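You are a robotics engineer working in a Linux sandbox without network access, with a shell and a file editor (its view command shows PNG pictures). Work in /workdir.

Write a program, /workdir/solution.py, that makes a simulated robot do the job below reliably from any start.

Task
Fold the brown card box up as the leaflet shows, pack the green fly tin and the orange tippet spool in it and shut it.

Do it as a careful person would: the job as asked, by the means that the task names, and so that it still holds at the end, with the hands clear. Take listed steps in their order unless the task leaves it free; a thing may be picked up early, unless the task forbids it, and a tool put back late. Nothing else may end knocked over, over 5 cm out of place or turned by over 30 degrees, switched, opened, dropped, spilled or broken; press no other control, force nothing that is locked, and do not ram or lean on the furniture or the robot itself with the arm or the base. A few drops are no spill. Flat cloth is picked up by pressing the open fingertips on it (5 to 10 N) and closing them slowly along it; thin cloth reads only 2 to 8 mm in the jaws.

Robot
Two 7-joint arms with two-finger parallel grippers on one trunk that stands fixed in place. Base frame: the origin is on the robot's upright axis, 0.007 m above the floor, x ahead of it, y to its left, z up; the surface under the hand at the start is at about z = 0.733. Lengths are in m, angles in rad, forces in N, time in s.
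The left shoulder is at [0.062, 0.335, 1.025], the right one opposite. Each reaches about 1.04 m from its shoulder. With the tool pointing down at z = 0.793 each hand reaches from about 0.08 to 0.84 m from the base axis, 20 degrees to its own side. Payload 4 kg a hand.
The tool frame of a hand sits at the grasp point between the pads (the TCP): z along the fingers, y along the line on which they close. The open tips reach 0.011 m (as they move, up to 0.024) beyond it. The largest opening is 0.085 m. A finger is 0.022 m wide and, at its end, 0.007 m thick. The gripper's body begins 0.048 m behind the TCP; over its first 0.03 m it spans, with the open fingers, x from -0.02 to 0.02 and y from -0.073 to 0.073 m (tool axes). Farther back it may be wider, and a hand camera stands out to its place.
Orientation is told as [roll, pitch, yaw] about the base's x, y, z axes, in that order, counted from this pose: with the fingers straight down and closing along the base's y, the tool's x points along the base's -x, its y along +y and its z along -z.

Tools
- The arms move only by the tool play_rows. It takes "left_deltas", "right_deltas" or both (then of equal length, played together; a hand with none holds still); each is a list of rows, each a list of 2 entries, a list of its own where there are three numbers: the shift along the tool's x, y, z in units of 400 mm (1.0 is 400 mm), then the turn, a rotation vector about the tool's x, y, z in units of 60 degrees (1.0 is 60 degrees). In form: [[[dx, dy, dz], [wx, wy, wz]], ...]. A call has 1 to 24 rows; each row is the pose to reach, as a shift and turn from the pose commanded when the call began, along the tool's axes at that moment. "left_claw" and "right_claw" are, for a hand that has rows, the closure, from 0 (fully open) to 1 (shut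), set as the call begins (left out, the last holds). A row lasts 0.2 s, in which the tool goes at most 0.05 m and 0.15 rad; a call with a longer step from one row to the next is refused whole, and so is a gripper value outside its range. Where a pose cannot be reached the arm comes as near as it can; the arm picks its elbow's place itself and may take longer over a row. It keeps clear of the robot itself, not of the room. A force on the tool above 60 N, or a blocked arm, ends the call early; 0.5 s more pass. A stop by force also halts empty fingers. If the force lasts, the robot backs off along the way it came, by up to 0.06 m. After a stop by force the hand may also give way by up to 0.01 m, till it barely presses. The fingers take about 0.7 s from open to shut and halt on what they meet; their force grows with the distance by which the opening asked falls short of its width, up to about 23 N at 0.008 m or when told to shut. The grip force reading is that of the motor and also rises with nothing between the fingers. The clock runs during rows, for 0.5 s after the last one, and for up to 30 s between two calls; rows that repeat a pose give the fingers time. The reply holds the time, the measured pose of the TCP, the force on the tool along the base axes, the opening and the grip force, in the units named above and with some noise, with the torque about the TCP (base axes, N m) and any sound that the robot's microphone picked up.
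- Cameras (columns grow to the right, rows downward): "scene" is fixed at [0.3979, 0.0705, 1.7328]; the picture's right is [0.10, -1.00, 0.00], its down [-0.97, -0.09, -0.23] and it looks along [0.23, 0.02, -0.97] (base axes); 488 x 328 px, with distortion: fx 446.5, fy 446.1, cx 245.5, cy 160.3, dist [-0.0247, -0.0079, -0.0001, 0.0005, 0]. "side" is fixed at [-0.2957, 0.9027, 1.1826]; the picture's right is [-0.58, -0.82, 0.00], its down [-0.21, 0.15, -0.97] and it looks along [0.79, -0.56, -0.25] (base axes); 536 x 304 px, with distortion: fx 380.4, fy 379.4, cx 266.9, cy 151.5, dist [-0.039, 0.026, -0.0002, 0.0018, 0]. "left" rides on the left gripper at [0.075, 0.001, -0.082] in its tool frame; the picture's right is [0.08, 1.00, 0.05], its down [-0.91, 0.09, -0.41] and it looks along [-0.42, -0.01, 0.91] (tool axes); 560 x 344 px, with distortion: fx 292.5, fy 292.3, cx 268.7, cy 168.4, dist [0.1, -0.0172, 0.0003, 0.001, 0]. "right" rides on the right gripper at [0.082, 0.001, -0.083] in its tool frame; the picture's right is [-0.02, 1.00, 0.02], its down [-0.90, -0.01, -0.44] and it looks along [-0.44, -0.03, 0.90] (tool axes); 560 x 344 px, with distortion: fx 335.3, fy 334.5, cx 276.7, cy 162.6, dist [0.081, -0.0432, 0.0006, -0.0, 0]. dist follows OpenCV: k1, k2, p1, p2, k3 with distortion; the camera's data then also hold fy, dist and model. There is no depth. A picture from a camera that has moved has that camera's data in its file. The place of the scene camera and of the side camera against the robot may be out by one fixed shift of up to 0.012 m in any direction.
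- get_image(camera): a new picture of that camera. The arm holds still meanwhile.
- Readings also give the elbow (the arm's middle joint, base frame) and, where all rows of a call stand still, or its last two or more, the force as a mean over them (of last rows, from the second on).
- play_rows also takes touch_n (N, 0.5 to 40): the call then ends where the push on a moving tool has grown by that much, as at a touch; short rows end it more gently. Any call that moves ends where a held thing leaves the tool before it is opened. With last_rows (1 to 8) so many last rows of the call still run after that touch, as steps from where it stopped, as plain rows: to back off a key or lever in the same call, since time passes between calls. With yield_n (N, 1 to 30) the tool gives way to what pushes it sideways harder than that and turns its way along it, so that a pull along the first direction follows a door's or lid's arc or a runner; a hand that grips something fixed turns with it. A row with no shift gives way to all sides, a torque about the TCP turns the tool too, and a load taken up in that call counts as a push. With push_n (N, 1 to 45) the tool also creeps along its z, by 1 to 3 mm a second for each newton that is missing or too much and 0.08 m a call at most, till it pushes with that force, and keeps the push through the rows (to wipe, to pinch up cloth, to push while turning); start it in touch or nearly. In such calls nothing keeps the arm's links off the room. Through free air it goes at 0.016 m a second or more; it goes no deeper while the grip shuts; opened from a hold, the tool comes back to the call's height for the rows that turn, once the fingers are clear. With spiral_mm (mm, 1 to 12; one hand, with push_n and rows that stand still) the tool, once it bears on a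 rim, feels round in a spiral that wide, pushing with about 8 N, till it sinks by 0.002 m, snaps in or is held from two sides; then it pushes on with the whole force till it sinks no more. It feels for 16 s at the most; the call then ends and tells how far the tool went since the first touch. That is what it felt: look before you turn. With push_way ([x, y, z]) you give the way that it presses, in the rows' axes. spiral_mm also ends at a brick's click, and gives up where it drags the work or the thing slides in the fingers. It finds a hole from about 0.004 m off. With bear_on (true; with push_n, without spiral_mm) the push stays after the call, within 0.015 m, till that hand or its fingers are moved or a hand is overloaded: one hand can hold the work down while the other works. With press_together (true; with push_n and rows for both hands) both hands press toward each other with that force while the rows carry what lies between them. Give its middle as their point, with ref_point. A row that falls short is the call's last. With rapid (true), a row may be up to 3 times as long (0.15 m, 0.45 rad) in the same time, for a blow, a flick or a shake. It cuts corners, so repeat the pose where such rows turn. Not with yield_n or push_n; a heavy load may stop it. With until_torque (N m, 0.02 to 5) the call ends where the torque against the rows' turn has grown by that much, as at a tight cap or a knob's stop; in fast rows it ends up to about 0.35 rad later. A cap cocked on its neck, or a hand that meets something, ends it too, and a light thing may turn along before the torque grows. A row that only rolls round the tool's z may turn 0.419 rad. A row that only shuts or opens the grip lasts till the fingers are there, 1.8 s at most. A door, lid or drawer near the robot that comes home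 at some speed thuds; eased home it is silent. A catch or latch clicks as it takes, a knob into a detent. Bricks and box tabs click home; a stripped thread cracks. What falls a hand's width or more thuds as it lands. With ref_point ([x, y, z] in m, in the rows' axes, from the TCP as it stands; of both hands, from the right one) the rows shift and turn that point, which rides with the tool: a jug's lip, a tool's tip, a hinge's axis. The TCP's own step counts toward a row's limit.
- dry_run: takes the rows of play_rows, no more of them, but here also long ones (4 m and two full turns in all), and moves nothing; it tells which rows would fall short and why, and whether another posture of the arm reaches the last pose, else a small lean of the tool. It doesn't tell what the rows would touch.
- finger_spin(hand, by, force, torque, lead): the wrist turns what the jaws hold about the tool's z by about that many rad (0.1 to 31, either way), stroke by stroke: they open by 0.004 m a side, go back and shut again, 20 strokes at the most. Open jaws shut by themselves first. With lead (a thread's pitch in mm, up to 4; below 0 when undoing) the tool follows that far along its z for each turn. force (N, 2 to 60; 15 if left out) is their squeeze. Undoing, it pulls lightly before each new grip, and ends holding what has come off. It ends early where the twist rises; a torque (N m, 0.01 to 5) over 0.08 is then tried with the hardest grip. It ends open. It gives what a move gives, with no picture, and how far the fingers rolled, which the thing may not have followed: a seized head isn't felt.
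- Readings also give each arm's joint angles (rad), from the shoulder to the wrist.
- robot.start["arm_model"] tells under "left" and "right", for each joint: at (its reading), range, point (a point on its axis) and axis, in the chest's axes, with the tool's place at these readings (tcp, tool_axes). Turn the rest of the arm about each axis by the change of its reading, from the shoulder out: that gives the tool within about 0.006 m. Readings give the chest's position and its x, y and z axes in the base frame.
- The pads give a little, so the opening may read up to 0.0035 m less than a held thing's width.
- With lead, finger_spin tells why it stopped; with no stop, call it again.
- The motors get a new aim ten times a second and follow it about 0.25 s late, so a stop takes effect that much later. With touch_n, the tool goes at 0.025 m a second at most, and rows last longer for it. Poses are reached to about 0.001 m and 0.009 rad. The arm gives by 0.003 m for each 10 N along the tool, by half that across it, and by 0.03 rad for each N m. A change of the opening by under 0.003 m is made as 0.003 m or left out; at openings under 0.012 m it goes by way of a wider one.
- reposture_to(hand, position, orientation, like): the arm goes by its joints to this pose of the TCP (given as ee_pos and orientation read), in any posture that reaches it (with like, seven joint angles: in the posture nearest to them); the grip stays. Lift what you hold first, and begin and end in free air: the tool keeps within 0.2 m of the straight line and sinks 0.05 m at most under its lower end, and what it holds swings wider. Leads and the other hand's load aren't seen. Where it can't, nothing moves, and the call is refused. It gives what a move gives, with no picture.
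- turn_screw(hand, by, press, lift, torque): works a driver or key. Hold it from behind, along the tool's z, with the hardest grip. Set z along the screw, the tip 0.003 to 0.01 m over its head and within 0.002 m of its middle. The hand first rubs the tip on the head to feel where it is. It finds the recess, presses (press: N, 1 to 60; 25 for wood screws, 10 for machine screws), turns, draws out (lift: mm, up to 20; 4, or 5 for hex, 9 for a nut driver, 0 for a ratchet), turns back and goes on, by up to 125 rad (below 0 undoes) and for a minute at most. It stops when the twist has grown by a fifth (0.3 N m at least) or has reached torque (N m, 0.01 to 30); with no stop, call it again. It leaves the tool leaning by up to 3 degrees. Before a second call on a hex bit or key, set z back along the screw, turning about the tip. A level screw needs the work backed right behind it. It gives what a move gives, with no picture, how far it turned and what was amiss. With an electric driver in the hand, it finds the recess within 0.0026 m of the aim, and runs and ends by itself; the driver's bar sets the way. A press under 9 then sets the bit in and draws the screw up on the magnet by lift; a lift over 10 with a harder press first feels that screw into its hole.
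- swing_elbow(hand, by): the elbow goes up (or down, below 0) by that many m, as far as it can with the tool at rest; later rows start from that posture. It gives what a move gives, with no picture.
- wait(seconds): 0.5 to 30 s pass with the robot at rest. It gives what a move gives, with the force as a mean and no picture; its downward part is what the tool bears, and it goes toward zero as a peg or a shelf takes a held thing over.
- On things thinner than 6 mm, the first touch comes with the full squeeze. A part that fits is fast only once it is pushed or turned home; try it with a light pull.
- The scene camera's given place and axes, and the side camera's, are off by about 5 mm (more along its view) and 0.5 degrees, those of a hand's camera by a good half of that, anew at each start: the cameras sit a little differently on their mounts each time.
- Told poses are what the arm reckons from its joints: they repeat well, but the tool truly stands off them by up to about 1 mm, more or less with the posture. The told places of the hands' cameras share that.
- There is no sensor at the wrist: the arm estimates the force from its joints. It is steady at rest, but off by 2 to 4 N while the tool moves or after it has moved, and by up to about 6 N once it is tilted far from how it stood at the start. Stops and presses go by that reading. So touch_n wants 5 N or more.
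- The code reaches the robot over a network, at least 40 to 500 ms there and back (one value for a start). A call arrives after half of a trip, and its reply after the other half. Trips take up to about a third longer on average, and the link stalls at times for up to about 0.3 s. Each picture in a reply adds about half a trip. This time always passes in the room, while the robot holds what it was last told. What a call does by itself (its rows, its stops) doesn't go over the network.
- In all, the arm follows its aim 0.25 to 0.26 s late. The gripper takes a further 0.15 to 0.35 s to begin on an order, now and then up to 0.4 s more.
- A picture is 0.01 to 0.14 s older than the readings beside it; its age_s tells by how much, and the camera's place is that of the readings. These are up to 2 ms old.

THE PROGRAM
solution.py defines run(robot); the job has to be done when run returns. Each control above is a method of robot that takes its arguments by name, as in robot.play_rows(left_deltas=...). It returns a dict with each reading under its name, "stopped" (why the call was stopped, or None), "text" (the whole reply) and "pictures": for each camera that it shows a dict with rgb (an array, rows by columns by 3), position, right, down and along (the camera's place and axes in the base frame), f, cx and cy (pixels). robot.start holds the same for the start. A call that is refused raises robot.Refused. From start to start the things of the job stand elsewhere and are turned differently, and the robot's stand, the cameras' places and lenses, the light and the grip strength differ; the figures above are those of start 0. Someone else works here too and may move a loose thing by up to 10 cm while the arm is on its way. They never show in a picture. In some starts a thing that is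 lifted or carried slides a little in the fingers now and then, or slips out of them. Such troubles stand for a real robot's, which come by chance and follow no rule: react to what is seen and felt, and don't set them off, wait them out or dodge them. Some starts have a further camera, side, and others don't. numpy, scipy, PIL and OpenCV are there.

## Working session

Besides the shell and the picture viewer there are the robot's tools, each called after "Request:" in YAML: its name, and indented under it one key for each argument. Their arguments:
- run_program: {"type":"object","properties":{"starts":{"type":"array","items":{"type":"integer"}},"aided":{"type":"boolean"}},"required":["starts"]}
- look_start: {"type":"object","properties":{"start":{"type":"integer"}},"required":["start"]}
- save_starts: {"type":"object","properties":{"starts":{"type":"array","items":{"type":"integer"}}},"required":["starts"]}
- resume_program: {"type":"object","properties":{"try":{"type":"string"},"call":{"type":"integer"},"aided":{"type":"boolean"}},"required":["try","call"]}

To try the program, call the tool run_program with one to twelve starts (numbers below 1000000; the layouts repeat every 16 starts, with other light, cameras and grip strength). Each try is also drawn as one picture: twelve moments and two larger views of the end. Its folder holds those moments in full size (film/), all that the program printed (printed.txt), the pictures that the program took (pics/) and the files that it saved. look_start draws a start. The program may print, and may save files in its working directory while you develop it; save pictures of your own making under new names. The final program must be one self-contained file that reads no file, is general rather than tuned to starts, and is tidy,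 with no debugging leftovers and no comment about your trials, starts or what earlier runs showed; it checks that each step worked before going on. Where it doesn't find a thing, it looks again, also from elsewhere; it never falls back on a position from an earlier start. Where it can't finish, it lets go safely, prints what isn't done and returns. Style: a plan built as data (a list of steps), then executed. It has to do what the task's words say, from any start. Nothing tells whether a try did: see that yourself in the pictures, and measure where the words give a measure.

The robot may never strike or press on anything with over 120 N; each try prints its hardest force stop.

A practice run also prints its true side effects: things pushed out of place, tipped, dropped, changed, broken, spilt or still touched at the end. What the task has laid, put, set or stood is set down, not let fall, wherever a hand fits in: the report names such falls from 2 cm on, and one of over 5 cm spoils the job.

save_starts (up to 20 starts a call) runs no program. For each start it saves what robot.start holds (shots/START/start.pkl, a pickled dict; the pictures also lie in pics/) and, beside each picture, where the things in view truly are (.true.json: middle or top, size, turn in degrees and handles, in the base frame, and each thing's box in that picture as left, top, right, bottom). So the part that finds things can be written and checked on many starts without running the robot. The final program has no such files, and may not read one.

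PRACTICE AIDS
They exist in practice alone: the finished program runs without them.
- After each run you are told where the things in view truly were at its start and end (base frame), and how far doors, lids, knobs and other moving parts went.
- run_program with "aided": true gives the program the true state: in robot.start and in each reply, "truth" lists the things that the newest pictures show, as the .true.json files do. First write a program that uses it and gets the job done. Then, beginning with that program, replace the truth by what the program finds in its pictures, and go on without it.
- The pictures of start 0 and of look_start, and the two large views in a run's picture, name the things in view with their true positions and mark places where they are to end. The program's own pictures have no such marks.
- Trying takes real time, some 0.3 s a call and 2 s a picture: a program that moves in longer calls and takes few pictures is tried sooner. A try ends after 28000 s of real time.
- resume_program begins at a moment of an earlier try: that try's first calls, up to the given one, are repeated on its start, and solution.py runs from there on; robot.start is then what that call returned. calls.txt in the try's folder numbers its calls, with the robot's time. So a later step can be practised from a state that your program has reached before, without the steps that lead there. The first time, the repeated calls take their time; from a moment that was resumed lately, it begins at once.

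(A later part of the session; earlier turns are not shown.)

```bash
cd /workdir && sed -n 280,520p s2/g_job.py
```

```text
        if not 1.2 < self.width(end) < 9:
            raise Hitch("the card is not between the fingers")

    def roll_inner_wall(self):
        """Rolls the inner wall over the ears, pressing close to its crease."""
        self.go(FRONT, midway(FRONT, -180, 60, 30, 150), midway(FRONT, -145, 60, 30, 100))
        for place in [(-105, 74, 30), (-80, 84, 30), (-56, 82, 28), (-36, 74, 22)]:
            self.go(FRONT, midway(FRONT, *place, 50))
        for place in [(-47, 65, 20), (-53, 60, 18), (-55, 53, 16), (-54, 46, 14), (-51, 41, 12), (-47, 36, 8),
                      (-44, 31, 3), (-43, 25, 0)]:
            self.go(FRONT, midway(FRONT, *place, 40, -11))

    def draw_tabs(self):
        """Draws the inner wall's foot to the slots while the holding hand pulls the other way."""
        def draw(*place):
            self.move({FRONT: [midway(FRONT, *place, 40, -11)] * 2, BACK: [self.shifted(BACK, vec(0, 2, -0.5), 20)]})

        self.bear({BACK: vec(np.nan, np.nan, 40)}, 1)
        for place in [(-39, 12, -2), (-36, 5, -2), (-46, 5, -2)]:
            self.go(FRONT, midway(FRONT, *place, 40, -11))
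        for place in [(-54, 6, -3), (-60, 7, -5), (-66, 9, -8), (-70, 11, -8), (-74, 12, -8)]:
            draw(*place)
        draw(self.slid(BACK)[1] - 71 - 3 * self.attempt, 12, -8)
        self.move({FRONT: [midway(FRONT, -55, 11, -8, 40, -11), midway(FRONT, -45, 12, -2, 40, -11)],
                   BACK: [self.shifted(BACK, vec(0, -12, 8), 15)]})
        self.go(FRONT, midway(FRONT, -40, 40, 0, 80, -11), midway(FRONT, -45, 72, 5, 80, -11))

    def lock_inner_wall(self):
        """Brings the tabs into their slots and presses the wall's top till they click."""
        self.go(FRONT, midway(FRONT, -190, 120, 25, 240))
        self.hold(BACK, (0, 52))
        if self.angles["front wall"] < 74:
            self.roll_inner_wall()
        else:
            self.go(FRONT, midway(FRONT, -45, 90, 5, 150, -11), midway(FRONT, -39, 40, 0, 60, -11))
        self.draw_tabs()
        self.follow(BACK)
        for x in (0, -48, 48):
            if x == 0 or self.arms.clicks < 2:
                above = Leg(vec(x, -50, 70), leaning(FRONT, 5), 100)
                press = Leg(vec(x, -50, 43 - 4 * self.attempt), above.attitude, 15)
                self.go(FRONT, *self.over(FRONT, above.tip, above.attitude, 70), press)
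                self.arms.wait(2)
                self.go(FRONT, above)

    def fold_wing(self, name):
        out = PANELS[name].out
        fold = Fold(PANELS[name].hinge + vec(0, 198, 0), out, 46, leaning(BACK, 22), 0)
        self.go(BACK, Leg(vec(140 * out[0], 240, 90), fold.attitude, 240))
        self.hold(FRONT, (-25 * out[0], 170), 15)
        self.get_behind(BACK, fold, self.angles[name], self.hook_push())
        self.crease(BACK, fold, 165 + 4 * self.attempt, 7 + 8 * self.attempt)

    def fold_flap(self):
        """Folds the flap only a little past square, so that it keeps the spring that holds the lid shut."""
        fold = Fold(PANELS["flap"].hinge, PANELS["flap"].out, 46.2, leaning(BACK, 0), 0)
        self.go(BACK, Leg(vec(0, 290, 100), leaning(BACK, 0), 240))
        self.hold(FRONT, (0, 145), 15)
        self.get_behind(BACK, fold, self.angles["flap"], self.hook_push())
        self.crease(BACK, fold._replace(attitude=leaning(BACK, 3)), 103, 0.5)

    def raise_back(self):
        """Lifts the lid by a wing, gets under it and pushes the back wall upright."""
        slant = self.angles["near wing"] - 92

        def at_wing(angle, off=20, speed=80):
            tip = vec(87 - off * tan(slant), *on_back(angle, 124 + 0.6 * (off - 20), off))
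            return Leg(tip, leaning(BACK, 33 - 1.1 * angle, -slant), speed)

        self.hold(FRONT, (-40, 0))
        if self.angles["back wall"] < 14:
            self.go(BACK, *self.over(BACK, *at_wing(0, 60)[:2]), at_wing(0), opening=26)
            self.grip_card(BACK)
            self.go(BACK, *[at_wing(angle) for angle in (10, 20, 30, 40, 50)])
            self.arms.wait(3)
            self.go(BACK, *[at_wing(angle) for angle in (40, 30, 21)])
            self.grip(BACK, 26)
            self.go(BACK, at_wing(20, 70, 150), midway(BACK, 285, 150, 30, 200))
        self.go(BACK, *self.over(BACK, *midway(BACK, 285, 30, 35)[:2], 140), midway(BACK, 221, 15, 35, 120), opening=0)
        push = [(12, 157, 35), (22, 157, 35), (35, 157, 35), (48, 157, 35), (60, 157, 35), (72, 157, 32),
                (84, 157, 30), (87, 145, 30), (91, 90, 30)]
        legs = [midway(BACK, *on_back(angle, along), lean, 70) for angle, along, lean in push]
        self.go(BACK, *legs)
        self.arms.wait(4)
        self.go(BACK, *[leg._replace(speed=130) for leg in legs[:1:-1]], midway(BACK, 265, 90, 25, 200))

    # Packing

    def reachable(self, end, tip, attitude):
        model, pose = self.arms.model[self.hand(end)], self.pose(end, tip, attitude)
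        joints, miss = model.inverse(pose, model.posture(pose))
        return miss < 0.001 and model.margin(joints) > 0.3

    def grasp_attitude(self, end, name):
        """Square to the thing's sides and as upright as the arm's reach allows."""
        sighting = self.seen[name]
        turn = (0, 40, -40)[self.attempt]
        way = vec(sin(turn), cos(turn), 0) if THINGS[name].round else sighting.way @ self.frame.axes
        ways = sorted([way, -way], key=lambda way: -end * way[1]) + [vec(-1, 0, 0)] * THINGS[name].round
        for lean in (0, -10, 10, -20) + (20,) * (end == FRONT):
            for way in ways:
                attitude = axes_from(-UP - way * tan(lean), way)
                if all(self.reachable(end, self.frame.local(sighting.middle) + z * UP, attitude) for z in (0, 60)):
                    return attitude
        raise Hitch(f"the {name} is out of reach")

    def search(self, end, name, level):
        """Looks for a thing under the hand, if need be also from higher up and from either side."""
        self.seen[name] = find_thing(self.view(self.hand(end)), name, level)
        for shift in (vec(50, 0, 70), vec(-70, 15 * end, 20)):
            if not self.seen[name]:
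                self.go(end, self.shifted(end, shift, 150))
                self.seen[name] = find_thing(self.view(self.hand(end)), name, level)
        return self.seen[name]

    def pick(self, name):
        """Takes a thing with the hand on its side, after a close look, and lifts it a little."""
        level = self.frame.origin[2]
        sighting = self.seen[name] = self.seen[name] or first_sighting(self.overviews(), name, level)
        if not sighting:
            raise Hitch(f"the {name} is not in sight")
        end = BACK if self.frame.local(sighting.middle)[1] > 50 else FRONT
        travel = 200 if self.angles["back wall"] > 10 else 110
        self.go(-end, *self.over(-end, vec(0, 50 - end * 230, travel), leaning(-end, 10), travel))
        for _ in range(4):
            attitude = self.grasp_attitude(end, name)
            self.go(end, *self.over(end, self.frame.local(sighting.middle) + 60 * UP, attitude, travel), opening=85)
            before, travel = sighting, 0
            sighting = self.search(end, name, level)
            if not sighting:
                raise Hitch(f"the {name} is not where it was")
            if np.linalg.norm(sighting.middle - before.middle) < 0.006:
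                break
        attitude, middle = self.grasp_attitude(end, name), self.frame.local(sighting.middle)
        advance = attitude[:, 2] * (tip_reach(sighting.width) - tip_reach(85))
        tip = middle + UP * (2 - corner(attitude, -UP)[2]) - advance
        self.go(end, Leg(tip + 20 * UP, attitude, 80))
        self.go(end, Leg(tip, attitude, 25), touch_n=10)
        self.grip(end, 0)
        if abs(self.width(end) - sighting.width) > 9:
            raise Hitch(f"the {name} is not in the fingers")
        self.arms.opening[self.hand(end)], self.held = self.width(end), (end, name)
        self.carry(end, self.shifted(end, 10 * UP, 40))
        return end

    def carry(self, end, *legs):
        self.go(end, *legs)
        if self.width(end) < self.arms.opening[self.hand(end)] - 8:
            raise Hitch("the thing has slipped out of the fingers")

    def set_down(self, end, name, level):
        tip, attitude = self.aimed(end)
        low = vec(*tip[:2], level + 1.5 - corner(attitude, -UP)[2])
        self.carry(end, Leg(low + 8 * UP, attitude, 70), Leg(low, attitude, 20))
        self.grip(end, self.width(end) + 9)
        self.held = None
        self.seen[name] = self.seen[name]._replace(middle=self.frame.place(vec(*tip[:2], 0)))
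        self.go(end, self.shifted(end, 25 * UP, 50), self.shifted(end, 85 * UP, 150))

    def pack(self, name, across):
        """Sets a thing down on the floor, so far from the box's middle plane."""
        end = self.pick(name)
        (x, y, _), attitude = self.aimed(end)
        level = leaning(end, -np.degrees(np.arcsin(attitude[2, 0])))
        if end == BACK:
            way = [Leg(vec(-175, along, 120), leaning(BACK, 15, 12), 130) for along in (max(y - 80, 240), 50)]
        else:
            way = [Leg(vec(0.85 * x, 0.85 * y, 85), attitude, 130)]
        self.carry(end, Leg(vec(x, y, 30), attitude, 80), *way, Leg(vec(across, 5, 85), level, 130))
        self.set_down(end, name, CARD)

    def nudge_tin(self):
        """Pushes the tin toward the far side, to leave room for the spool and the fingers."""
        x, y, _ = self.frame.local(self.seen["tin"].middle)
        upright = leaning(FRONT, 0)
        start, stop = vec(x + self.seen["tin"].width / 2 + 24, y, 7), vec(-9, y, 7)
        self.grip(FRONT, 0)
        self.go(FRONT, *self.over(FRONT, start, upright))
        self.go(FRONT, Leg(stop, upright, 25), Leg(stop, upright, 25), Leg(stop + vec(8, 0, 0), upright, 40))

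    def lies_inside(self, name, low, high):
        self.look("open", {})
        self.go(FRONT, Leg(vec(0, 10, 110), leaning(FRONT, 0), 200), opening=85)
        if not self.search(FRONT, name, self.frame.origin[2] + CARD / 1000):
            return False
        x, y, _ = self.frame.local(self.seen[name].middle)
        return low <= x <= high and abs(y - 3) < 25

    # Shutting

    def shut(self):
        """One hand tips the lid over and spans its back edge; the other tucks the flap in and presses it home."""
        def pushing(y, z, speed):
            return midway(BACK, y, z, 32, speed, 50, lengthwise)

        def spanning(y, z, lean):
            return midway(BACK, y, z, lean, 40, -42.5, lengthwise)

        wall = self.angles["back wall"]
        behind = on_back(wall - 8, 157)
        self.move({FRONT: self.over(FRONT, *midway(FRONT, -76, 53, 33)[:2]) + [midway(FRONT, -65, 53, 33, 30)],
                   BACK: [pushing(260, 200, 200), pushing(260, behind[1], 200), pushing(*behind, 120)]},
                  {FRONT: 0, BACK: 85})
        self.go(BACK, *[pushing(*on_back(angle, 155), 90) for angle in np.linspace(wall, 84, 4)])
        for angle in (0, 20, 40, 55):
            along = 90 - angle / 4
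            self.go(BACK, pushing(62 - along * sin(angle) + 1.5 * cos(angle),
                                  56.7 + along * cos(angle) + 1.5 * sin(angle), 60))
        self.go(BACK, spanning(74, 52, 32), spanning(66, 51, 32))
        self.go(FRONT, midway(FRONT, -100, 55, 33, 100), midway(FRONT, -105, 120, 20, 120),
                midway(FRONT, -74, 109, 15, 100))
        tuck = [((-68, 99), (66, 51, 32)), ((-60, 92), (65, 51, 32)), ((-52, 86), (64, 50, 32)),
                ((-44, 81), (63, 49, 32)), ((-44, 73), (63, 46, 31)), ((-46, 66), (63, 44, 28)),
                ((-53, 66), (63, 43, 24)), ((-60, 66), (64, 43, 21))]
        for front, back in tuck:
            self.move({FRONT: [midway(FRONT, *front, 15, 30)], BACK: [spanning(*back)]})
        self.go(FRONT, midway(FRONT, -66, 68, 15), midway(FRONT, -66, 95, 15, 100), midway(FRONT, -35, 95, 25, 100))
        self.go(FRONT, midway(FRONT, -32, 68, 25, 25))
        self.arms.wait(8)
        self.go(BACK, spanning(75, 50, 24), spanning(190, 130, 25)._replace(speed=150))

    def let_go(self):
        """Puts down what a hand holds, frees the card and takes the load off both hands."""
        if self.held:
            end, name = self.held
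            self.held = self.seen[name] = None
            if self.width(end) > 10:
                with suppress(Hitch):
                    self.go(end, self.shifted(end, -self.tip(end)[2] * UP, 25), touch_n=8)
                self.grip(end, min(self.width(end) + 12, 85))
        for end in (FRONT, BACK):
            if self.width(end) > 1.2 > self.arms.opening[self.hand(end)]:
                self.grip(end, min(self.width(end) + 22, 85))
        self.move({end: self.letting_go(end) for end in (FRONT, BACK)})
```

Request:
run_program:
  starts: [32,28,33,34,35,36,37,38]
  aided: true

```text
start 32: the program ran to its end; ended at 661 s after 365 calls; force stops 0; side effects: none; picture: runs/052_start32/film.png
truly, at the start (base frame, m): brown card box middle [0.609, 0.14, 0.734], turned -155.0 degrees; green fly tin middle [0.649, 0.463, 0.741], turned 33.0 degrees; brown card box inside top [0.61, 0.138, 0.736], turned -155.0 degrees; orange tippet spool middle [0.712, -0.156, 0.741], turned -63.0 degrees; brown card box inner wall middle [0.543, 0.278, 0.734], turned to -0.0 degrees (shut 90.0, open 0.0); brown card box wall top middle [0.556, 0.251, 0.734], turned to -0.0 degrees (shut 90.0, open 0.0); brown card box front wall middle [0.569, 0.223, 0.734], turned to -0.0 degrees (shut 90.0, open 0.0); brown card box left front ear middle [0.678, 0.272, 0.734], turned to -0.0 degrees (shut 90.0, open 0.0); brown card box right front ear middle [0.463, 0.17, 0.734], turned to -0.0 degrees (shut 90.0, open 0.0); brown card box left side middle [0.716, 0.191, 0.734], turned to -0.0 degrees (shut 90.0, open 0.0); orange t-shirt middle [0.81, -0.49, 0.76], its own corners (two of the hem, then the upper outer ends) [[0.741, -0.374, 0.734],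 [0.813, -0.59, 0.734], [0.9, -0.467, 0.736], [0.838, -0.406, 0.734]], the middle of its top edge [0.892, -0.499, 0.745], 18% lying open
truly, at the end (base frame, m): brown card box middle [0.589, -0.004, 0.734], turned -177.0 degrees; green fly tin middle [0.638, -0.006, 0.744], turned 95.0 degrees; brown card box inside top [0.589, -0.006, 0.736], turned -177.0 degrees; orange tippet spool middle [0.563, -0.009, 0.744], turned -62.0 degrees; brown card box wall top middle [0.586, 0.056, 0.789], turned to 92.3 degrees (shut 90.0, open 0.0); brown card box front wall middle [0.586, 0.06, 0.762], turned to 89.5 degrees (shut 90.0, open 0.0); brown card box lid flap middle [0.587, 0.048, 0.768], turned to 88.1 degrees (shut 90.0, open 0.0); brown card box back wall middle [0.593, -0.07, 0.762], turned to 87.7 degrees (shut 90.0, open 0.0); brown card box inner wall middle [0.586, 0.053, 0.762], turned to 86.9 degrees (shut 90.0, open 0.0); brown card box left front ear middle [0.648, 0.06, 0.762], turned to 89.6 degrees (shut 90.0, open 0.0); brown card box right front ear middle [0.524, 0.053, 0.762], turned to 89.6 degrees (shut 90.0, open 0.0); brown card box left back ear middle [0.655, -0.062, 0.762], turned to 89.5 degrees (shut 90.0, open 0.0); brown card box lid middle [0.59, -0.012, 0.79], turned to 91.6 degrees (shut 90.0, open 0.0); brown card box right back ear middle [0.53, -0.069, 0.762], turned to 89.5 degrees (shut 90.0, open 0.0); brown card box left lid wing middle [0.674, -0.004, 0.77], turned to 96.0 degrees (shut 90.0, open 0.0); brown card box right lid wing middle [0.504, -0.013, 0.77], turned to 93.2 degrees (shut 90.0, open 0.0)
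truly, parts that move: brown card box inner wall turns from 90 (shut) to 0 (open) degrees: -0 at the start, -0 to 109.2 on the way, 86.9 at the end; brown card box wall top turns from 90 (shut) to 0 (open) degrees: -0 at the start, -0.6 to 97.3 on the way, 92.3 at the end; brown card box front wall turns from 90 (shut) to 0 (open) degrees: -0 at the start, -0 to 92 on the way, 89.5 at the end; brown card box left front ear turns from 90 (shut) to 0 (open) degrees: -0 at the start, -27.9 to 150.9 on the way, 89.6 at the end; brown card box right front ear turns from 90 (shut) to 0 (open) degrees: -0 at the start, -30.2 to 154.3 on the way, 89.6 at the end; brown card box left side turns from 90 (shut) to 0 (open) degrees: -0 at the start, -0 to 146.7 on the way, 89.9 at the end; brown card box right back ear turns from 90 (shut) to 0 (open) degrees: 0 at the start, -30.1 to 153.1 on the way, 89.5 at the end; brown card box right lid wing turns from 90 (shut) to 0 (open) degrees: 0 at the start, -0.1 to 161.4 on the way, 93.2 at the end

start 28: the program ran to its end; ended at 626 s after 343 calls; force stops 0; side effects: none; picture: runs/052_start28/film.png
truly, at the start (base frame, m): brown card box middle [0.487, 0.263, 0.744], turned 163.0 degrees; green fly tin middle [0.521, 0.589, 0.751], turned 91.0 degrees; brown card box inside top [0.487, 0.262, 0.745], turned 163.0 degrees; orange tippet spool middle [0.611, -0.15, 0.751], turned -93.0 degrees; brown card box lid flap middle [0.412, 0.014, 0.744], turned to -0.0 degrees (shut 90.0, open 0.0); brown card box inner wall middle [0.531, 0.41, 0.744], turned to 0.0 degrees (shut 90.0, open 0.0); brown card box lid middle [0.436, 0.093, 0.744], turned to -0.0 degrees (shut 90.0, open 0.0); brown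 card box right lid wing middle [0.332, 0.12, 0.744], turned to 0.0 degrees (shut 90.0, open 0.0); brown card box wall top middle [0.522, 0.381, 0.744], turned to -0.0 degrees (shut 90.0, open 0.0); brown card box front wall middle [0.513, 0.351, 0.744], turned to -0.0 degrees (shut 90.0, open 0.0); brown card box right front ear middle [0.399, 0.384, 0.744], turned to -0.0 degrees (shut 90.0, open 0.0); brown card box back wall middle [0.461, 0.175, 0.744], turned to -0.0 degrees (shut 90.0, open 0.0); brown card box left lid wing middle [0.538, 0.059, 0.744], turned to 0.0 degrees (shut 90.0, open 0.0); brown card box right back ear middle [0.347, 0.211, 0.744], turned to 0.0 degrees (shut 90.0, open 0.0); brown card box left back ear middle [0.575, 0.143, 0.744], turned to 0.0 degrees (shut 90.0, open 0.0); brown card box left front ear middle [0.627, 0.316, 0.744], turned to -0.0 degrees (shut 90.0, open 0.0)
truly, at the end (base frame, m): brown card box middle [0.471, 0.201, 0.744], turned 179.0 degrees; green fly tin middle [0.517, 0.195, 0.754], turned 90.0 degrees; brown card box inside top [0.471, 0.2, 0.745], turned 179.0 degrees; orange tippet spool middle [0.444, 0.199, 0.754], turned -93.0 degrees; brown card box wall top middle [0.472, 0.262, 0.799], turned to 94.4 degrees (shut 90.0, open 0.0); brown card box lid flap middle [0.472, 0.254, 0.778], turned to 88.4 degrees (shut 90.0, open 0.0); brown card box front wall middle [0.472, 0.266, 0.772], turned to 89.5 degrees (shut 90.0, open 0.0); brown card box back wall middle [0.469, 0.136, 0.772], turned to 87.6 degrees (shut 90.0, open 0.0); brown card box inner wall middle [0.472, 0.258, 0.771], turned to 84.9 degrees (shut 90.0, open 0.0); brown card box right front ear middle [0.41, 0.264, 0.771], turned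 to 89.6 degrees (shut 90.0, open 0.0); brown card box left front ear middle [0.534, 0.261, 0.771], turned to 89.6 degrees (shut 90.0, open 0.0); brown card box left back ear middle [0.532, 0.139, 0.771], turned to 89.5 degrees (shut 90.0, open 0.0); brown card box lid middle [0.471, 0.194, 0.8], turned to 91.3 degrees (shut 90.0, open 0.0); brown card box right back ear middle [0.407, 0.142, 0.771], turned to 89.5 degrees (shut 90.0, open 0.0); brown card box left lid wing middle [0.557, 0.195, 0.78], turned to 92.3 degrees (shut 90.0, open 0.0); brown card box right lid wing middle [0.385, 0.199, 0.78], turned to 94.0 degrees (shut 90.0, open 0.0)
truly, parts that move: brown card box lid flap turns from 90 (shut) to 0 (open) degrees: -0 at the start, -0 to 111.6 on the way, 88.4 at the end; brown card box inner wall turns from 90 (shut) to 0 (open) degrees: 0 at the start, 0 to 109 on the way, 84.9 at the end; brown card box lid turns from 90 (shut) to 0 (open) degrees: -0 at the start, -0.1 to 91.3 on the way, 91.3 at the end; brown card box right lid wing turns from 90 (shut) to 0 (open) degrees: 0 at the start, 0 to 160.2 on the way, 94 at the end; brown card box wall top turns from 90 (shut) to 0 (open) degrees: -0 at the start, -0.7 to 97.3 on the way, 94.4 at the end; brown card box front wall turns from 90 (shut) to 0 (open) degrees: -0 at the start, -0 to 91.7 on the way, 89.5 at the end; brown card box right front ear turns from 90 (shut) to 0 (open) degrees: -0 at the start, -27.9 to 152.7 on the way, 89.6 at the end; brown card box back wall turns from 90 (shut) to 0 (open) degrees: -0 at the start, -0.1 to 90.5 on the way, 87.6 at the end

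start 33: the program ran to its end; ended at 698 s after 388 calls; force stops 0; side effects: none; picture: runs/052_start33/film.png
truly, at the start (base frame, m): brown card box middle [0.538, 0.149, 0.746], turned 5.0 degrees; green fly tin middle [0.669, 0.453, 0.753], turned -81.0 degrees; brown card box inside top [0.538, 0.15, 0.747], turned 5.0 degrees; orange tippet spool middle [0.671, -0.252, 0.752], turned -86.0 degrees; brown card box inner wall middle [0.55, -0.004, 0.746], turned to 0.0 degrees (shut 90.0, open 0.0); brown card box left lid wing middle [0.417, 0.321, 0.746], turned to 0.0 degrees (shut 90.0, open 0.0); brown card box lid middle [0.524, 0.326, 0.746], turned to -0.0 degrees (shut 90.0, open 0.0); brown card box left back ear middle [0.412, 0.229, 0.746], turned to 0.0 degrees (shut 90.0, open 0.0); brown card box wall top middle [0.548, 0.026, 0.746], turned to -0.0 degrees (shut 90.0, open 0.0); brown card box back wall middle [0.53, 0.24, 0.746], turned to -0.0 degrees (shut 90.0, open 0.0); brown card box lid flap middle [0.517, 0.408, 0.746], turned to -0.0 degrees (shut 90.0, open 0.0); brown card box front wall middle [0.545, 0.057, 0.746], turned to -0.0 degrees (shut 90.0, open 0.0); brown card box left front ear middle [0.426, 0.049, 0.746], turned to -0.0 degrees (shut 90.0, open 0.0); brown card box left side middle [0.419, 0.139, 0.746], turned to -0.0 degrees (shut 90.0, open 0.0); brown card box right lid wing middle [0.63, 0.338, 0.746], turned to 0.0 degrees (shut 90.0, open 0.0); brown card box right back ear middle [0.649, 0.248, 0.746], turned to 0.0 degrees (shut 90.0, open 0.0)
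truly, at the end (base frame, m): brown card box middle [0.548, 0.0, 0.746], turned 3.0 degrees; green fly tin middle [0.594, 0.007, 0.756], turned -88.0 degrees; brown card box inside top [0.548, 0.002, 0.747], turned 3.0 degrees; orange tippet spool middle [0.52, 0.006, 0.755], turned -85.0 degrees; brown card box wall top middle [0.551, -0.061, 0.801], turned to 93.8 degrees (shut 90.0, open 0.0); brown card box front wall middle [0.551, -0.064, 0.774], turned to 89.5 degrees (shut 90.0, open 0.0); brown card box lid flap middle [0.55, -0.053, 0.78], turned to 88.1 degrees (shut 90.0, open 0.0); brown card box back wall middle [0.544, 0.065, 0.774], turned to 87.7 degrees (shut 90.0, open 0.0); brown card box inner wall middle [0.551, -0.057, 0.773], turned to 85.4 degrees (shut 90.0, open 0.0); brown card box left front ear middle [0.489, -0.064, 0.774], turned to 89.6 degrees (shut 90.0, open 0.0); brown card box right front ear middle [0.613, -0.058, 0.774], turned to 89.6 degrees (shut 90.0, open 0.0); brown card box right back ear middle [0.607, 0.064, 0.774], turned to 89.5 degrees (shut 90.0, open 0.0); brown card box left back ear middle [0.482, 0.058, 0.774], turned to 89.5 degrees (shut 90.0, open 0.0); brown card box lid middle [0.547, 0.007, 0.802], turned to 91.5 degrees (shut 90.0, open 0.0); brown card box right lid wing middle [0.633, 0.008, 0.782], turned to 94.1 degrees (shut 90.0, open 0.0); brown card box left lid wing middle [0.461, 0.0, 0.782], turned to 92.7 degrees (shut 90.0, open 0.0)
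truly, parts that move: brown card box inner wall turns from 90 (shut) to 0 (open) degrees: 0 at the start, 0 to 109.2 on the way, 85.4 at the end; brown card box left lid wing turns from 90 (shut) to 0 (open) degrees: 0 at the start, 0 to 158.8 on the way, 92.7 at the end; brown card box lid turns from 90 (shut) to 0 (open) degrees: -0 at the start, -0.1 to 91.5 on the way, 91.5 at the end; brown card box left back ear turns from 90 (shut) to 0 (open) degrees: 0 at the start, -26.1 to 152.9 on the way, 89.5 at the end; brown card box wall top turns from 90 (shut) to 0 (open) degrees: -0 at the start, -1.4 to 97.2 on the way, 93.8 at the end; brown card box back wall turns from 90 (shut) to 0 (open) degrees: -0 at the start, -0.1 to 90.5 on the way, 87.7 at the end; brown card box lid flap turns from 90 (shut) to 0 (open) degrees: -0 at the start, -0 to 113.9 on the way, 88.1 at the end; brown card box front wall turns from 90 (shut) to 0 (open) degrees: -0 at the start, -0 to 91.7 on the way, 89.5 at the end

start 34: the program ran to its end; ended at 722 s after 351 calls; force stops 0; side effects: none; picture: runs/052_start34/film.png
truly, at the start (base frame, m): brown card box middle [0.537, 0.127, 0.742], turned 147.0 degrees; green fly tin middle [0.634, 0.462, 0.749], turned -20.0 degrees; brown card box inside top [0.536, 0.126, 0.744], turned 147.0 degrees; orange tippet spool middle [0.595, -0.199, 0.749], turned -118.0 degrees; brown card box left lid wing middle [0.529, -0.083, 0.742], turned to 0.0 degrees (shut 90.0, open 0.0); brown card box left back ear middle [0.588, -0.013, 0.742], turned to 0.0 degrees (shut 90.0, open 0.0); brown card box lid middle [0.441, -0.023, 0.742], turned to -0.0 degrees (shut 90.0, open 0.0); brown card box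 lid flap middle [0.396, -0.091, 0.742], turned to -0.0 degrees (shut 90.0, open 0.0); brown card box back wall middle [0.488, 0.05, 0.742], turned to -0.0 degrees (shut 90.0, open 0.0); brown card box left side middle [0.637, 0.062, 0.742], turned to -0.0 degrees (shut 90.0, open 0.0); brown card box right lid wing middle [0.349, 0.033, 0.742], turned to 0.0 degrees (shut 90.0, open 0.0); brown card box right front ear middle [0.486, 0.267, 0.742], turned to -0.0 degrees (shut 90.0, open 0.0); brown card box right back ear middle [0.388, 0.116, 0.742], turned to 0.0 degrees (shut 90.0, open 0.0); brown card box inner wall middle [0.62, 0.256, 0.742], turned to -0.0 degrees (shut 90.0, open 0.0); brown card box wall top middle [0.604, 0.23, 0.742], turned to -0.0 degrees (shut 90.0, open 0.0); brown card box left front ear middle [0.686, 0.138, 0.742], turned to -0.0 degrees (shut 90.0, open 0.0)
truly, at the end (base frame, m): brown card box middle [0.492, 0.165, 0.742], turned 177.0 degrees; green fly tin middle [0.537, 0.159, 0.752], turned -92.0 degrees; brown card box inside top [0.491, 0.164, 0.744], turned 177.0 degrees; orange tippet spool middle [0.464, 0.164, 0.752], turned -118.0 degrees; brown card box wall top middle [0.495, 0.226, 0.797], turned to 94.2 degrees (shut 90.0, open 0.0); brown card box front wall middle [0.495, 0.23, 0.77], turned to 89.5 degrees (shut 90.0, open 0.0); brown card box lid flap middle [0.495, 0.218, 0.776], turned to 88.2 degrees (shut 90.0, open 0.0); brown card box back wall middle [0.488, 0.1, 0.77], turned to 87.7 degrees (shut 90.0, open 0.0); brown card box inner wall middle [0.495, 0.223, 0.77], turned to 85.0 degrees (shut 90.0, open 0.0); brown card box left front ear middle [0.557, 0.222, 0.77], turned to 89.6 degrees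 (shut 90.0, open 0.0); brown card box right front ear middle [0.433, 0.23, 0.77], turned to 89.6 degrees (shut 90.0, open 0.0); brown card box left back ear middle [0.55, 0.101, 0.77], turned to 89.5 degrees (shut 90.0, open 0.0); brown card box right back ear middle [0.426, 0.108, 0.77], turned to 89.5 degrees (shut 90.0, open 0.0); brown card box lid middle [0.491, 0.158, 0.798], turned to 91.5 degrees (shut 90.0, open 0.0); brown card box left lid wing middle [0.577, 0.156, 0.778], turned to 93.2 degrees (shut 90.0, open 0.0); brown card box right lid wing middle [0.406, 0.167, 0.778], turned to 93.2 degrees (shut 90.0, open 0.0)
truly, parts that move: brown card box left lid wing turns from 90 (shut) to 0 (open) degrees: 0 at the start, 0 to 162.8 on the way, 93.2 at the end; brown card box left back ear turns from 90 (shut) to 0 (open) degrees: 0 at the start, -27.9 to 152.1 on the way, 89.5 at the end; brown card box lid turns from 90 (shut) to 0 (open) degrees: -0 at the start, -0.1 to 91.5 on the way, 91.5 at the end; brown card box lid flap turns from 90 (shut) to 0 (open) degrees: -0 at the start, -0 to 115.1 on the way, 88.2 at the end; brown card box back wall turns from 90 (shut) to 0 (open) degrees: -0 at the start, -0.1 to 90.5 on the way, 87.7 at the end; brown card box left side turns from 90 (shut) to 0 (open) degrees: -0 at the start, -0 to 146.9 on the way, 90 at the end; brown card box right lid wing turns from 90 (shut) to 0 (open) degrees: 0 at the start, 0 to 158.5 on the way, 93.2 at the end; brown card box right front ear turns from 90 (shut) to 0 (open) degrees: -0 at the start, -27.9 to 154.8 on the way, 89.6 at the end

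start 35: the program ran to its end; ended at 623 s after 346 calls; force stops 0; side effects: none; picture: runs/052_start35/film.png
truly, at the start (base frame, m): brown card box middle [0.632, -0.01, 0.738], turned 174.0 degrees; green fly tin middle [0.731, 0.26, 0.744], turned 143.0 degrees; brown card box inside top [0.632, -0.011, 0.74], turned 174.0 degrees; orange tippet spool middle [0.691, -0.388, 0.745], turned -111.0 degrees; brown card box lid flap middle [0.605, -0.268, 0.738], turned to -0.0 degrees (shut 90.0, open 0.0); brown card box right lid wing middle [0.507, -0.179, 0.738], turned to 0.0 degrees (shut 90.0, open 0.0); brown card box lid middle [0.614, -0.187, 0.738], turned to -0.0 degrees (shut 90.0, open 0.0); brown card box right back ear middle [0.504, -0.087, 0.738], turned to 0.0 degrees (shut 90.0, open 0.0); brown card box back wall middle [0.623, -0.101, 0.738], turned to -0.0 degrees (shut 90.0, open 0.0); brown card box left lid wing middle [0.72, -0.201, 0.738], turned to 0.0 degrees (shut 90.0, open 0.0); brown card box right side middle [0.514, 0.003, 0.738], turned to -0.0 degrees (shut 90.0, open 0.0); brown card box left back ear middle [0.741, -0.112, 0.738], turned to 0.0 degrees (shut 90.0, open 0.0); brown card box left side middle [0.751, -0.022, 0.738], turned to -0.0 degrees (shut 90.0, open 0.0); brown card box right front ear middle [0.523, 0.092, 0.738], turned to -0.0 degrees (shut 90.0, open 0.0); brown card box front wall middle [0.642, 0.082, 0.738], turned to -0.0 degrees (shut 90.0, open 0.0)
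truly, at the end (base frame, m): brown card box middle [0.589, 0.0, 0.738], turned 177.0 degrees; green fly tin middle [0.635, -0.006, 0.747], turned 88.0 degrees; brown card box inside top [0.589, -0.001, 0.74], turned 177.0 degrees; orange tippet spool middle [0.562, -0.001, 0.748], turned -111.0 degrees; brown card box wall top middle [0.592, 0.061, 0.793], turned to 89.7 degrees (shut 90.0, open 0.0); brown card box front wall middle [0.592, 0.065, 0.766], turned to 89.5 degrees (shut 90.0, open 0.0); brown card box back wall middle [0.586, -0.065, 0.766], turned to 87.6 degrees (shut 90.0, open 0.0); brown card box lid flap middle [0.592, 0.053, 0.772], turned to 88.3 degrees (shut 90.0, open 0.0); brown card box inner wall middle [0.592, 0.057, 0.766], turned to 89.5 degrees (shut 90.0, open 0.0); brown card box left front ear middle [0.654, 0.058, 0.766], turned to 89.6 degrees (shut 90.0, open 0.0); brown card box left back ear middle [0.648, -0.064, 0.766], turned to 89.5 degrees (shut 90.0, open 0.0); brown card box lid middle [0.589, -0.007, 0.794], turned to 91.4 degrees (shut 90.0, open 0.0); brown card box right back ear middle [0.524, -0.057, 0.766], turned to 89.5 degrees (shut 90.0, open 0.0); brown card box right front ear middle [0.53, 0.064, 0.766], turned to 89.6 degrees (shut 90.0, open 0.0); brown card box left lid wing middle [0.674, -0.008, 0.774], turned to 94.6 degrees (shut 90.0, open 0.0); brown card box right lid wing middle [0.503, 0.001, 0.774], turned to 93.2 degrees (shut 90.0, open 0.0)
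truly, parts that move: brown card box lid flap turns from 90 (shut) to 0 (open) degrees: -0 at the start, -0 to 112.6 on the way, 88.3 at the end; brown card box right lid wing turns from 90 (shut) to 0 (open) degrees: 0 at the start, 0 to 161.6 on the way, 93.2 at the end; brown card box lid turns from 90 (shut) to 0 (open) degrees: -0 at the start, -0.1 to 91.4 on the way, 91.4 at the end; brown card box right back ear turns from 90 (shut) to 0 (open) degrees: 0 at the start, -18.9 to 150.7 on the way, 89.5 at the end; brown card box back wall turns from 90 (shut) to 0 (open) degrees: -0 at the start, -0.1 to 90.5 on the way, 87.6 at the end; brown card box left lid wing turns from 90 (shut) to 0 (open) degrees: 0 at the start, 0 to 163.6 on the way, 94.6 at the end; brown card box right side turns from 90 (shut) to 0 (open) degrees: -0 at the start, -0 to 143.1 on the way, 90.1 at the end; brown card box left back ear turns from 90 (shut) to 0 (open) degrees: 0 at the start, -27.9 to 150.4 on the way, 89.5 at the end

start 36: the program ran to its end; ended at 620 s after 343 calls; force stops 0; side effects: none; picture: runs/052_start36/film.png
truly, at the start (base frame, m): brown card box middle [0.522, 0.113, 0.74], turned 176.0 degrees; green fly tin middle [0.516, 0.496, 0.747], turned -11.0 degrees; brown card box inside top [0.522, 0.111, 0.742], turned 176.0 degrees; orange tippet spool middle [0.675, -0.141, 0.746], turned -40.0 degrees; brown card box lid middle [0.51, -0.065, 0.74], turned to -0.0 degrees (shut 90.0, open 0.0); brown card box inner wall middle [0.532, 0.266, 0.74], turned to -0.0 degrees (shut 90.0, open 0.0); brown card box lid flap middle [0.504, -0.146, 0.74], turned to -0.0 degrees (shut 90.0, open 0.0); brown card box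 left lid wing middle [0.616, -0.075, 0.74], turned to 0.0 degrees (shut 90.0, open 0.0); brown card box back wall middle [0.516, 0.022, 0.74], turned to -0.0 degrees (shut 90.0, open 0.0); brown card box wall top middle [0.53, 0.235, 0.74], turned to -0.0 degrees (shut 90.0, open 0.0); brown card box right lid wing middle [0.403, -0.06, 0.74], turned to 0.0 degrees (shut 90.0, open 0.0); brown card box left back ear middle [0.634, 0.015, 0.74], turned to 0.0 degrees (shut 90.0, open 0.0); brown card box front wall middle [0.528, 0.205, 0.74], turned to -0.0 degrees (shut 90.0, open 0.0); brown card box right front ear middle [0.409, 0.211, 0.74], turned to -0.0 degrees (shut 90.0, open 0.0); brown card box right back ear middle [0.397, 0.031, 0.74], turned to 0.0 degrees (shut 90.0, open 0.0); brown card box left side middle [0.641, 0.105, 0.74], turned to -0.0 degrees (shut 90.0, open 0.0)
truly, at the end (base frame, m): brown card box middle [0.507, 0.143, 0.74], turned -179.0 degrees; green fly tin middle [0.553, 0.142, 0.75], turned -87.0 degrees; brown card box inside top [0.507, 0.141, 0.742], turned -179.0 degrees; orange tippet spool middle [0.479, 0.141, 0.749], turned -40.0 degrees; brown card box wall top middle [0.505, 0.204, 0.795], turned to 93.9 degrees (shut 90.0, open 0.0); brown card box front wall middle [0.505, 0.207, 0.768], turned to 89.5 degrees (shut 90.0, open 0.0); brown card box lid flap middle [0.506, 0.196, 0.774], turned to 88.0 degrees (shut 90.0, open 0.0); brown card box back wall middle [0.508, 0.078, 0.768], turned to 87.7 degrees (shut 90.0, open 0.0); brown card box inner wall middle [0.505, 0.2, 0.768], turned to 85.3 degrees (shut 90.0, open 0.0); brown card box right front ear middle [0.443, 0.203, 0.768], turned to 89.6 degrees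 (shut 90.0, open 0.0); brown card box left front ear middle [0.568, 0.205, 0.768], turned to 89.6 degrees (shut 90.0, open 0.0); brown card box left back ear middle [0.57, 0.083, 0.768], turned to 89.5 degrees (shut 90.0, open 0.0); brown card box right back ear middle [0.446, 0.081, 0.768], turned to 89.5 degrees (shut 90.0, open 0.0); brown card box lid middle [0.507, 0.136, 0.796], turned to 91.7 degrees (shut 90.0, open 0.0); brown card box left lid wing middle [0.592, 0.141, 0.776], turned to 95.9 degrees (shut 90.0, open 0.0); brown card box right lid wing middle [0.421, 0.137, 0.776], turned to 92.6 degrees (shut 90.0, open 0.0)
truly, parts that move: brown card box lid turns from 90 (shut) to 0 (open) degrees: -0 at the start, -0.2 to 91.7 on the way, 91.7 at the end; brown card box inner wall turns from 90 (shut) to 0 (open) degrees: -0 at the start, -0 to 109.2 on the way, 85.3 at the end; brown card box lid flap turns from 90 (shut) to 0 (open) degrees: -0 at the start, -0 to 111.3 on the way, 88 at the end; brown card box left lid wing turns from 90 (shut) to 0 (open) degrees: 0 at the start, 0 to 162.1 on the way, 95.9 at the end; brown card box back wall turns from 90 (shut) to 0 (open) degrees: -0 at the start, -0.1 to 90.5 on the way, 87.7 at the end; brown card box wall top turns from 90 (shut) to 0 (open) degrees: -0 at the start, -0.1 to 97.2 on the way, 93.9 at the end; brown card box right lid wing turns from 90 (shut) to 0 (open) degrees: 0 at the start, 0 to 160.8 on the way, 92.6 at the end; brown card box left back ear turns from 90 (shut) to 0 (open) degrees: 0 at the start, -27.9 to 149.8 on the way, 89.5 at the end

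start 37: the program ran to its end; ended at 624 s after 371 calls; force stops 0; side effects: none; picture: runs/052_start37/film.png
truly, at the start (base frame, m): brown card box middle [0.547, -0.087, 0.748], turned 157.0 degrees; green fly tin middle [0.64, 0.277, 0.754], turned 83.0 degrees; brown card box inside top [0.547, -0.089, 0.749], turned 157.0 degrees; orange tippet spool middle [0.57, -0.399, 0.754], turned -111.0 degrees; brown card box left lid wing middle [0.576, -0.296, 0.748], turned to 0.0 degrees (shut 90.0, open 0.0); brown card box lid flap middle [0.447, -0.327, 0.748], turned to -0.0 degrees (shut 90.0, open 0.0); brown card box lid middle [0.479, -0.252, 0.748], turned to -0.0 degrees (shut 90.0, open 0.0); brown card box left back ear middle [0.622, -0.216, 0.748], turned to 0.0 degrees (shut 90.0, open 0.0); brown card box back wall middle [0.512, -0.172, 0.748], turned to -0.0 degrees (shut 90.0, open 0.0); brown card box right lid wing middle [0.379, -0.213, 0.748], turned to 0.0 degrees (shut 90.0, open 0.0); brown card box left side middle [0.657, -0.133, 0.748], turned to -0.0 degrees (shut 90.0, open 0.0); brown card box right front ear middle [0.472, 0.042, 0.748], turned to -0.0 degrees (shut 90.0, open 0.0); brown card box right back ear middle [0.403, -0.124, 0.748], turned to 0.0 degrees (shut 90.0, open 0.0); brown card box right side middle [0.437, -0.041, 0.748], turned to -0.0 degrees (shut 90.0, open 0.0); brown card box inner wall middle [0.607, 0.054, 0.748], turned to -0.0 degrees (shut 90.0, open 0.0); brown card box wall top middle [0.595, 0.026, 0.748], turned to -0.0 degrees (shut 90.0, open 0.0)
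truly, at the end (base frame, m): brown card box middle [0.497, -0.002, 0.748], turned -177.0 degrees; green fly tin middle [0.542, -0.004, 0.757], turned 94.0 degrees; brown card box inside top [0.497, -0.003, 0.749], turned -177.0 degrees; orange tippet spool middle [0.471, -0.004, 0.757], turned -111.0 degrees; brown card box wall top middle [0.495, 0.059, 0.803], turned to 93.8 degrees (shut 90.0, open 0.0); brown card box front wall middle [0.494, 0.063, 0.776], turned to 89.5 degrees (shut 90.0, open 0.0); brown card box lid flap middle [0.495, 0.051, 0.781], turned to 88.0 degrees (shut 90.0, open 0.0); brown card box back wall middle [0.5, -0.067, 0.776], turned to 87.7 degrees (shut 90.0, open 0.0); brown card box inner wall middle [0.495, 0.055, 0.775], turned to 85.4 degrees (shut 90.0, open 0.0); brown card box left front ear middle [0.557, 0.062, 0.776], turned to 89.6 degrees (shut 90.0, open 0.0); brown card box right front ear middle [0.432, 0.056, 0.776], turned to 89.6 degrees (shut 90.0, open 0.0); brown card box left back ear middle [0.562, -0.06, 0.776], turned to 89.5 degrees (shut 90.0, open 0.0); brown card box lid middle [0.498, -0.009, 0.804], turned to 91.7 degrees (shut 90.0, open 0.0); brown card box right back ear middle [0.438, -0.065, 0.776], turned to 89.5 degrees (shut 90.0, open 0.0); brown card box left lid wing middle [0.583, -0.002, 0.784], turned to 93.5 degrees (shut 90.0, open 0.0); brown card box right lid wing middle [0.411, -0.01, 0.784], turned to 92.4 degrees (shut 90.0, open 0.0)
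truly, parts that move: brown card box left lid wing turns from 90 (shut) to 0 (open) degrees: 0 at the start, 0 to 164 on the way, 93.5 at the end; brown card box lid flap turns from 90 (shut) to 0 (open) degrees: -0 at the start, -0 to 113.3 on the way, 88 at the end; brown card box lid turns from 90 (shut) to 0 (open) degrees: -0 at the start, -0.2 to 91.7 on the way, 91.7 at the end; brown card box left back ear turns from 90 (shut) to 0 (open) degrees: 0 at the start, -27.9 to 150.7 on the way, 89.5 at the end; brown card box back wall turns from 90 (shut) to 0 (open) degrees: -0 at the start, -0.1 to 90.5 on the way, 87.7 at the end; brown card box right lid wing turns from 90 (shut) to 0 (open) degrees: 0 at the start, 0 to 162.7 on the way, 92.4 at the end; brown card box left side turns from 90 (shut) to 0 (open) degrees: -0 at the start, -0 to 146.9 on the way, 89.8 at the end; brown card box right front ear turns from 90 (shut) to 0 (open) degrees: -0 at the start, -32 to 151 on the way, 89.6 at the end

start 38: the program ran to its end; ended at 589 s after 362 calls; force stops 0; side effects: none; picture: runs/052_start38/film.png
truly, at the start (base frame, m): brown card box middle [0.586, 0.143, 0.74], turned -167.0 degrees; green fly tin middle [0.667, 0.491, 0.747], turned -61.0 degrees; brown card box inside top [0.586, 0.141, 0.741], turned -167.0 degrees; orange tippet spool middle [0.727, -0.221, 0.746], turned -76.0 degrees; brown card box inner wall middle [0.551, 0.292, 0.74], turned to -0.0 degrees (shut 90.0, open 0.0); brown card box right lid wing middle [0.523, -0.058, 0.74], turned to 0.0 degrees (shut 90.0, open 0.0); brown card box wall top middle [0.558, 0.262, 0.74], turned to -0.0 degrees (shut 90.0, open 0.0); brown card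 box lid flap middle [0.645, -0.111, 0.74], turned to -0.0 degrees (shut 90.0, open 0.0); brown card box front wall middle [0.565, 0.232, 0.74], turned to -0.0 degrees (shut 90.0, open 0.0); brown card box lid middle [0.626, -0.031, 0.74], turned to -0.0 degrees (shut 90.0, open 0.0); brown card box right back ear middle [0.49, 0.028, 0.74], turned to 0.0 degrees (shut 90.0, open 0.0); brown card box right front ear middle [0.45, 0.203, 0.74], turned to -0.0 degrees (shut 90.0, open 0.0); brown card box left front ear middle [0.681, 0.257, 0.74], turned to -0.0 degrees (shut 90.0, open 0.0); brown card box back wall middle [0.607, 0.053, 0.74], turned to -0.0 degrees (shut 90.0, open 0.0); brown card box left lid wing middle [0.731, -0.01, 0.74], turned to 0.0 degrees (shut 90.0, open 0.0); brown card box right side middle [0.47, 0.116, 0.74], turned to -0.0 degrees (shut 90.0, open 0.0)
truly, at the end (base frame, m): brown card box middle [0.56, 0.054, 0.74], turned -179.0 degrees; green fly tin middle [0.604, 0.052, 0.75], turned -88.0 degrees; brown card box inside top [0.56, 0.052, 0.741], turned -179.0 degrees; orange tippet spool middle [0.533, 0.052, 0.749], turned -77.0 degrees; brown card box wall top middle [0.559, 0.115, 0.795], turned to 93.0 degrees (shut 90.0, open 0.0); brown card box front wall middle [0.558, 0.118, 0.768], turned to 89.5 degrees (shut 90.0, open 0.0); brown card box lid flap middle [0.559, 0.107, 0.773], turned to 87.8 degrees (shut 90.0, open 0.0); brown card box back wall middle [0.561, -0.011, 0.768], turned to 87.7 degrees (shut 90.0, open 0.0); brown card box inner wall middle [0.559, 0.111, 0.768], turned to 86.3 degrees (shut 90.0, open 0.0); brown card box right front ear middle [0.496, 0.114, 0.768], turned to 89.6 degrees (shut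 90.0, open 0.0); brown card box left front ear middle [0.621, 0.116, 0.768], turned to 89.6 degrees (shut 90.0, open 0.0); brown card box left back ear middle [0.623, -0.006, 0.768], turned to 89.5 degrees (shut 90.0, open 0.0); brown card box lid middle [0.56, 0.047, 0.795], turned to 91.9 degrees (shut 90.0, open 0.0); brown card box right back ear middle [0.499, -0.008, 0.768], turned to 89.5 degrees (shut 90.0, open 0.0); brown card box left lid wing middle [0.645, 0.052, 0.775], turned to 94.9 degrees (shut 90.0, open 0.0); brown card box right lid wing middle [0.474, 0.048, 0.775], turned to 92.3 degrees (shut 90.0, open 0.0)
truly, parts that move: brown card box inner wall turns from 90 (shut) to 0 (open) degrees: -0 at the start, -0 to 108.9 on the way, 86.3 at the end; brown card box right lid wing turns from 90 (shut) to 0 (open) degrees: 0 at the start, 0 to 159.2 on the way, 92.3 at the end; brown card box wall top turns from 90 (shut) to 0 (open) degrees: -0 at the start, -0.1 to 97.3 on the way, 93 at the end; brown card box lid flap turns from 90 (shut) to 0 (open) degrees: -0 at the start, -0 to 112.9 on the way, 87.8 at the end; brown card box front wall turns from 90 (shut) to 0 (open) degrees: -0 at the start, -0 to 92.3 on the way, 89.5 at the end; brown card box lid turns from 90 (shut) to 0 (open) degrees: -0 at the start, -0.2 to 92 on the way, 91.9 at the end; brown card box right back ear turns from 90 (shut) to 0 (open) degrees: 0 at the start, -25.6 to 152.1 on the way, 89.5 at the end; brown card box right front ear turns from 90 (shut) to 0 (open) degrees: -0 at the start, -25.7 to 154.3 on the way, 89.6 at the end
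```

```bash
cd /workdir && ./S 052; cp -r s2 s2_052; ls; ls runs/052_start32 | head; grep -il leaflet *.md *.txt 2>/dev/null
```

```text
-- 052_start28: [17] DONE; [17] real 961; 
   looks/step: 
-- 052_start32: [9] !! share 0.92; [17] DONE; [17] real 1082; 
   looks/step: 1:2 
-- 052_start33: [17] DONE; [17] real 1128; 
   looks/step: 9:2 11:2 
-- 052_start34: [8] !! share 0.90; [17] DONE; [17] real 1142; 
   looks/step: 1:2 
-- 052_start35: [17] DONE; [17] real 957; 
   looks/step: 
-- 052_start36: [17] DONE; [17] real 942; 
   looks/step: 
-- 052_start37: [17] DONE; [17] real 995; 
   looks/step: 1:2 9:2 
-- 052_start38: [17] DONE; [17] real 941; 
   looks/step: 12:2 
B
F
L
S
V
__pycache__
cam.py
e1.py
ex.py
fake.py
fitk.py
ft.py
lib0.py
lint.py
mont.py
pics
runs
s2
s2_042
s2_046
s2_048
s2_052
shots
solution.py
src
st.py
start0
sub.py
t.py
tr.py
tr2.py
tt.py
v
vt.py
calls.txt
film
film.png
log.txt
pics
printed.txt
solution.py
state.txt
views.pkl
```

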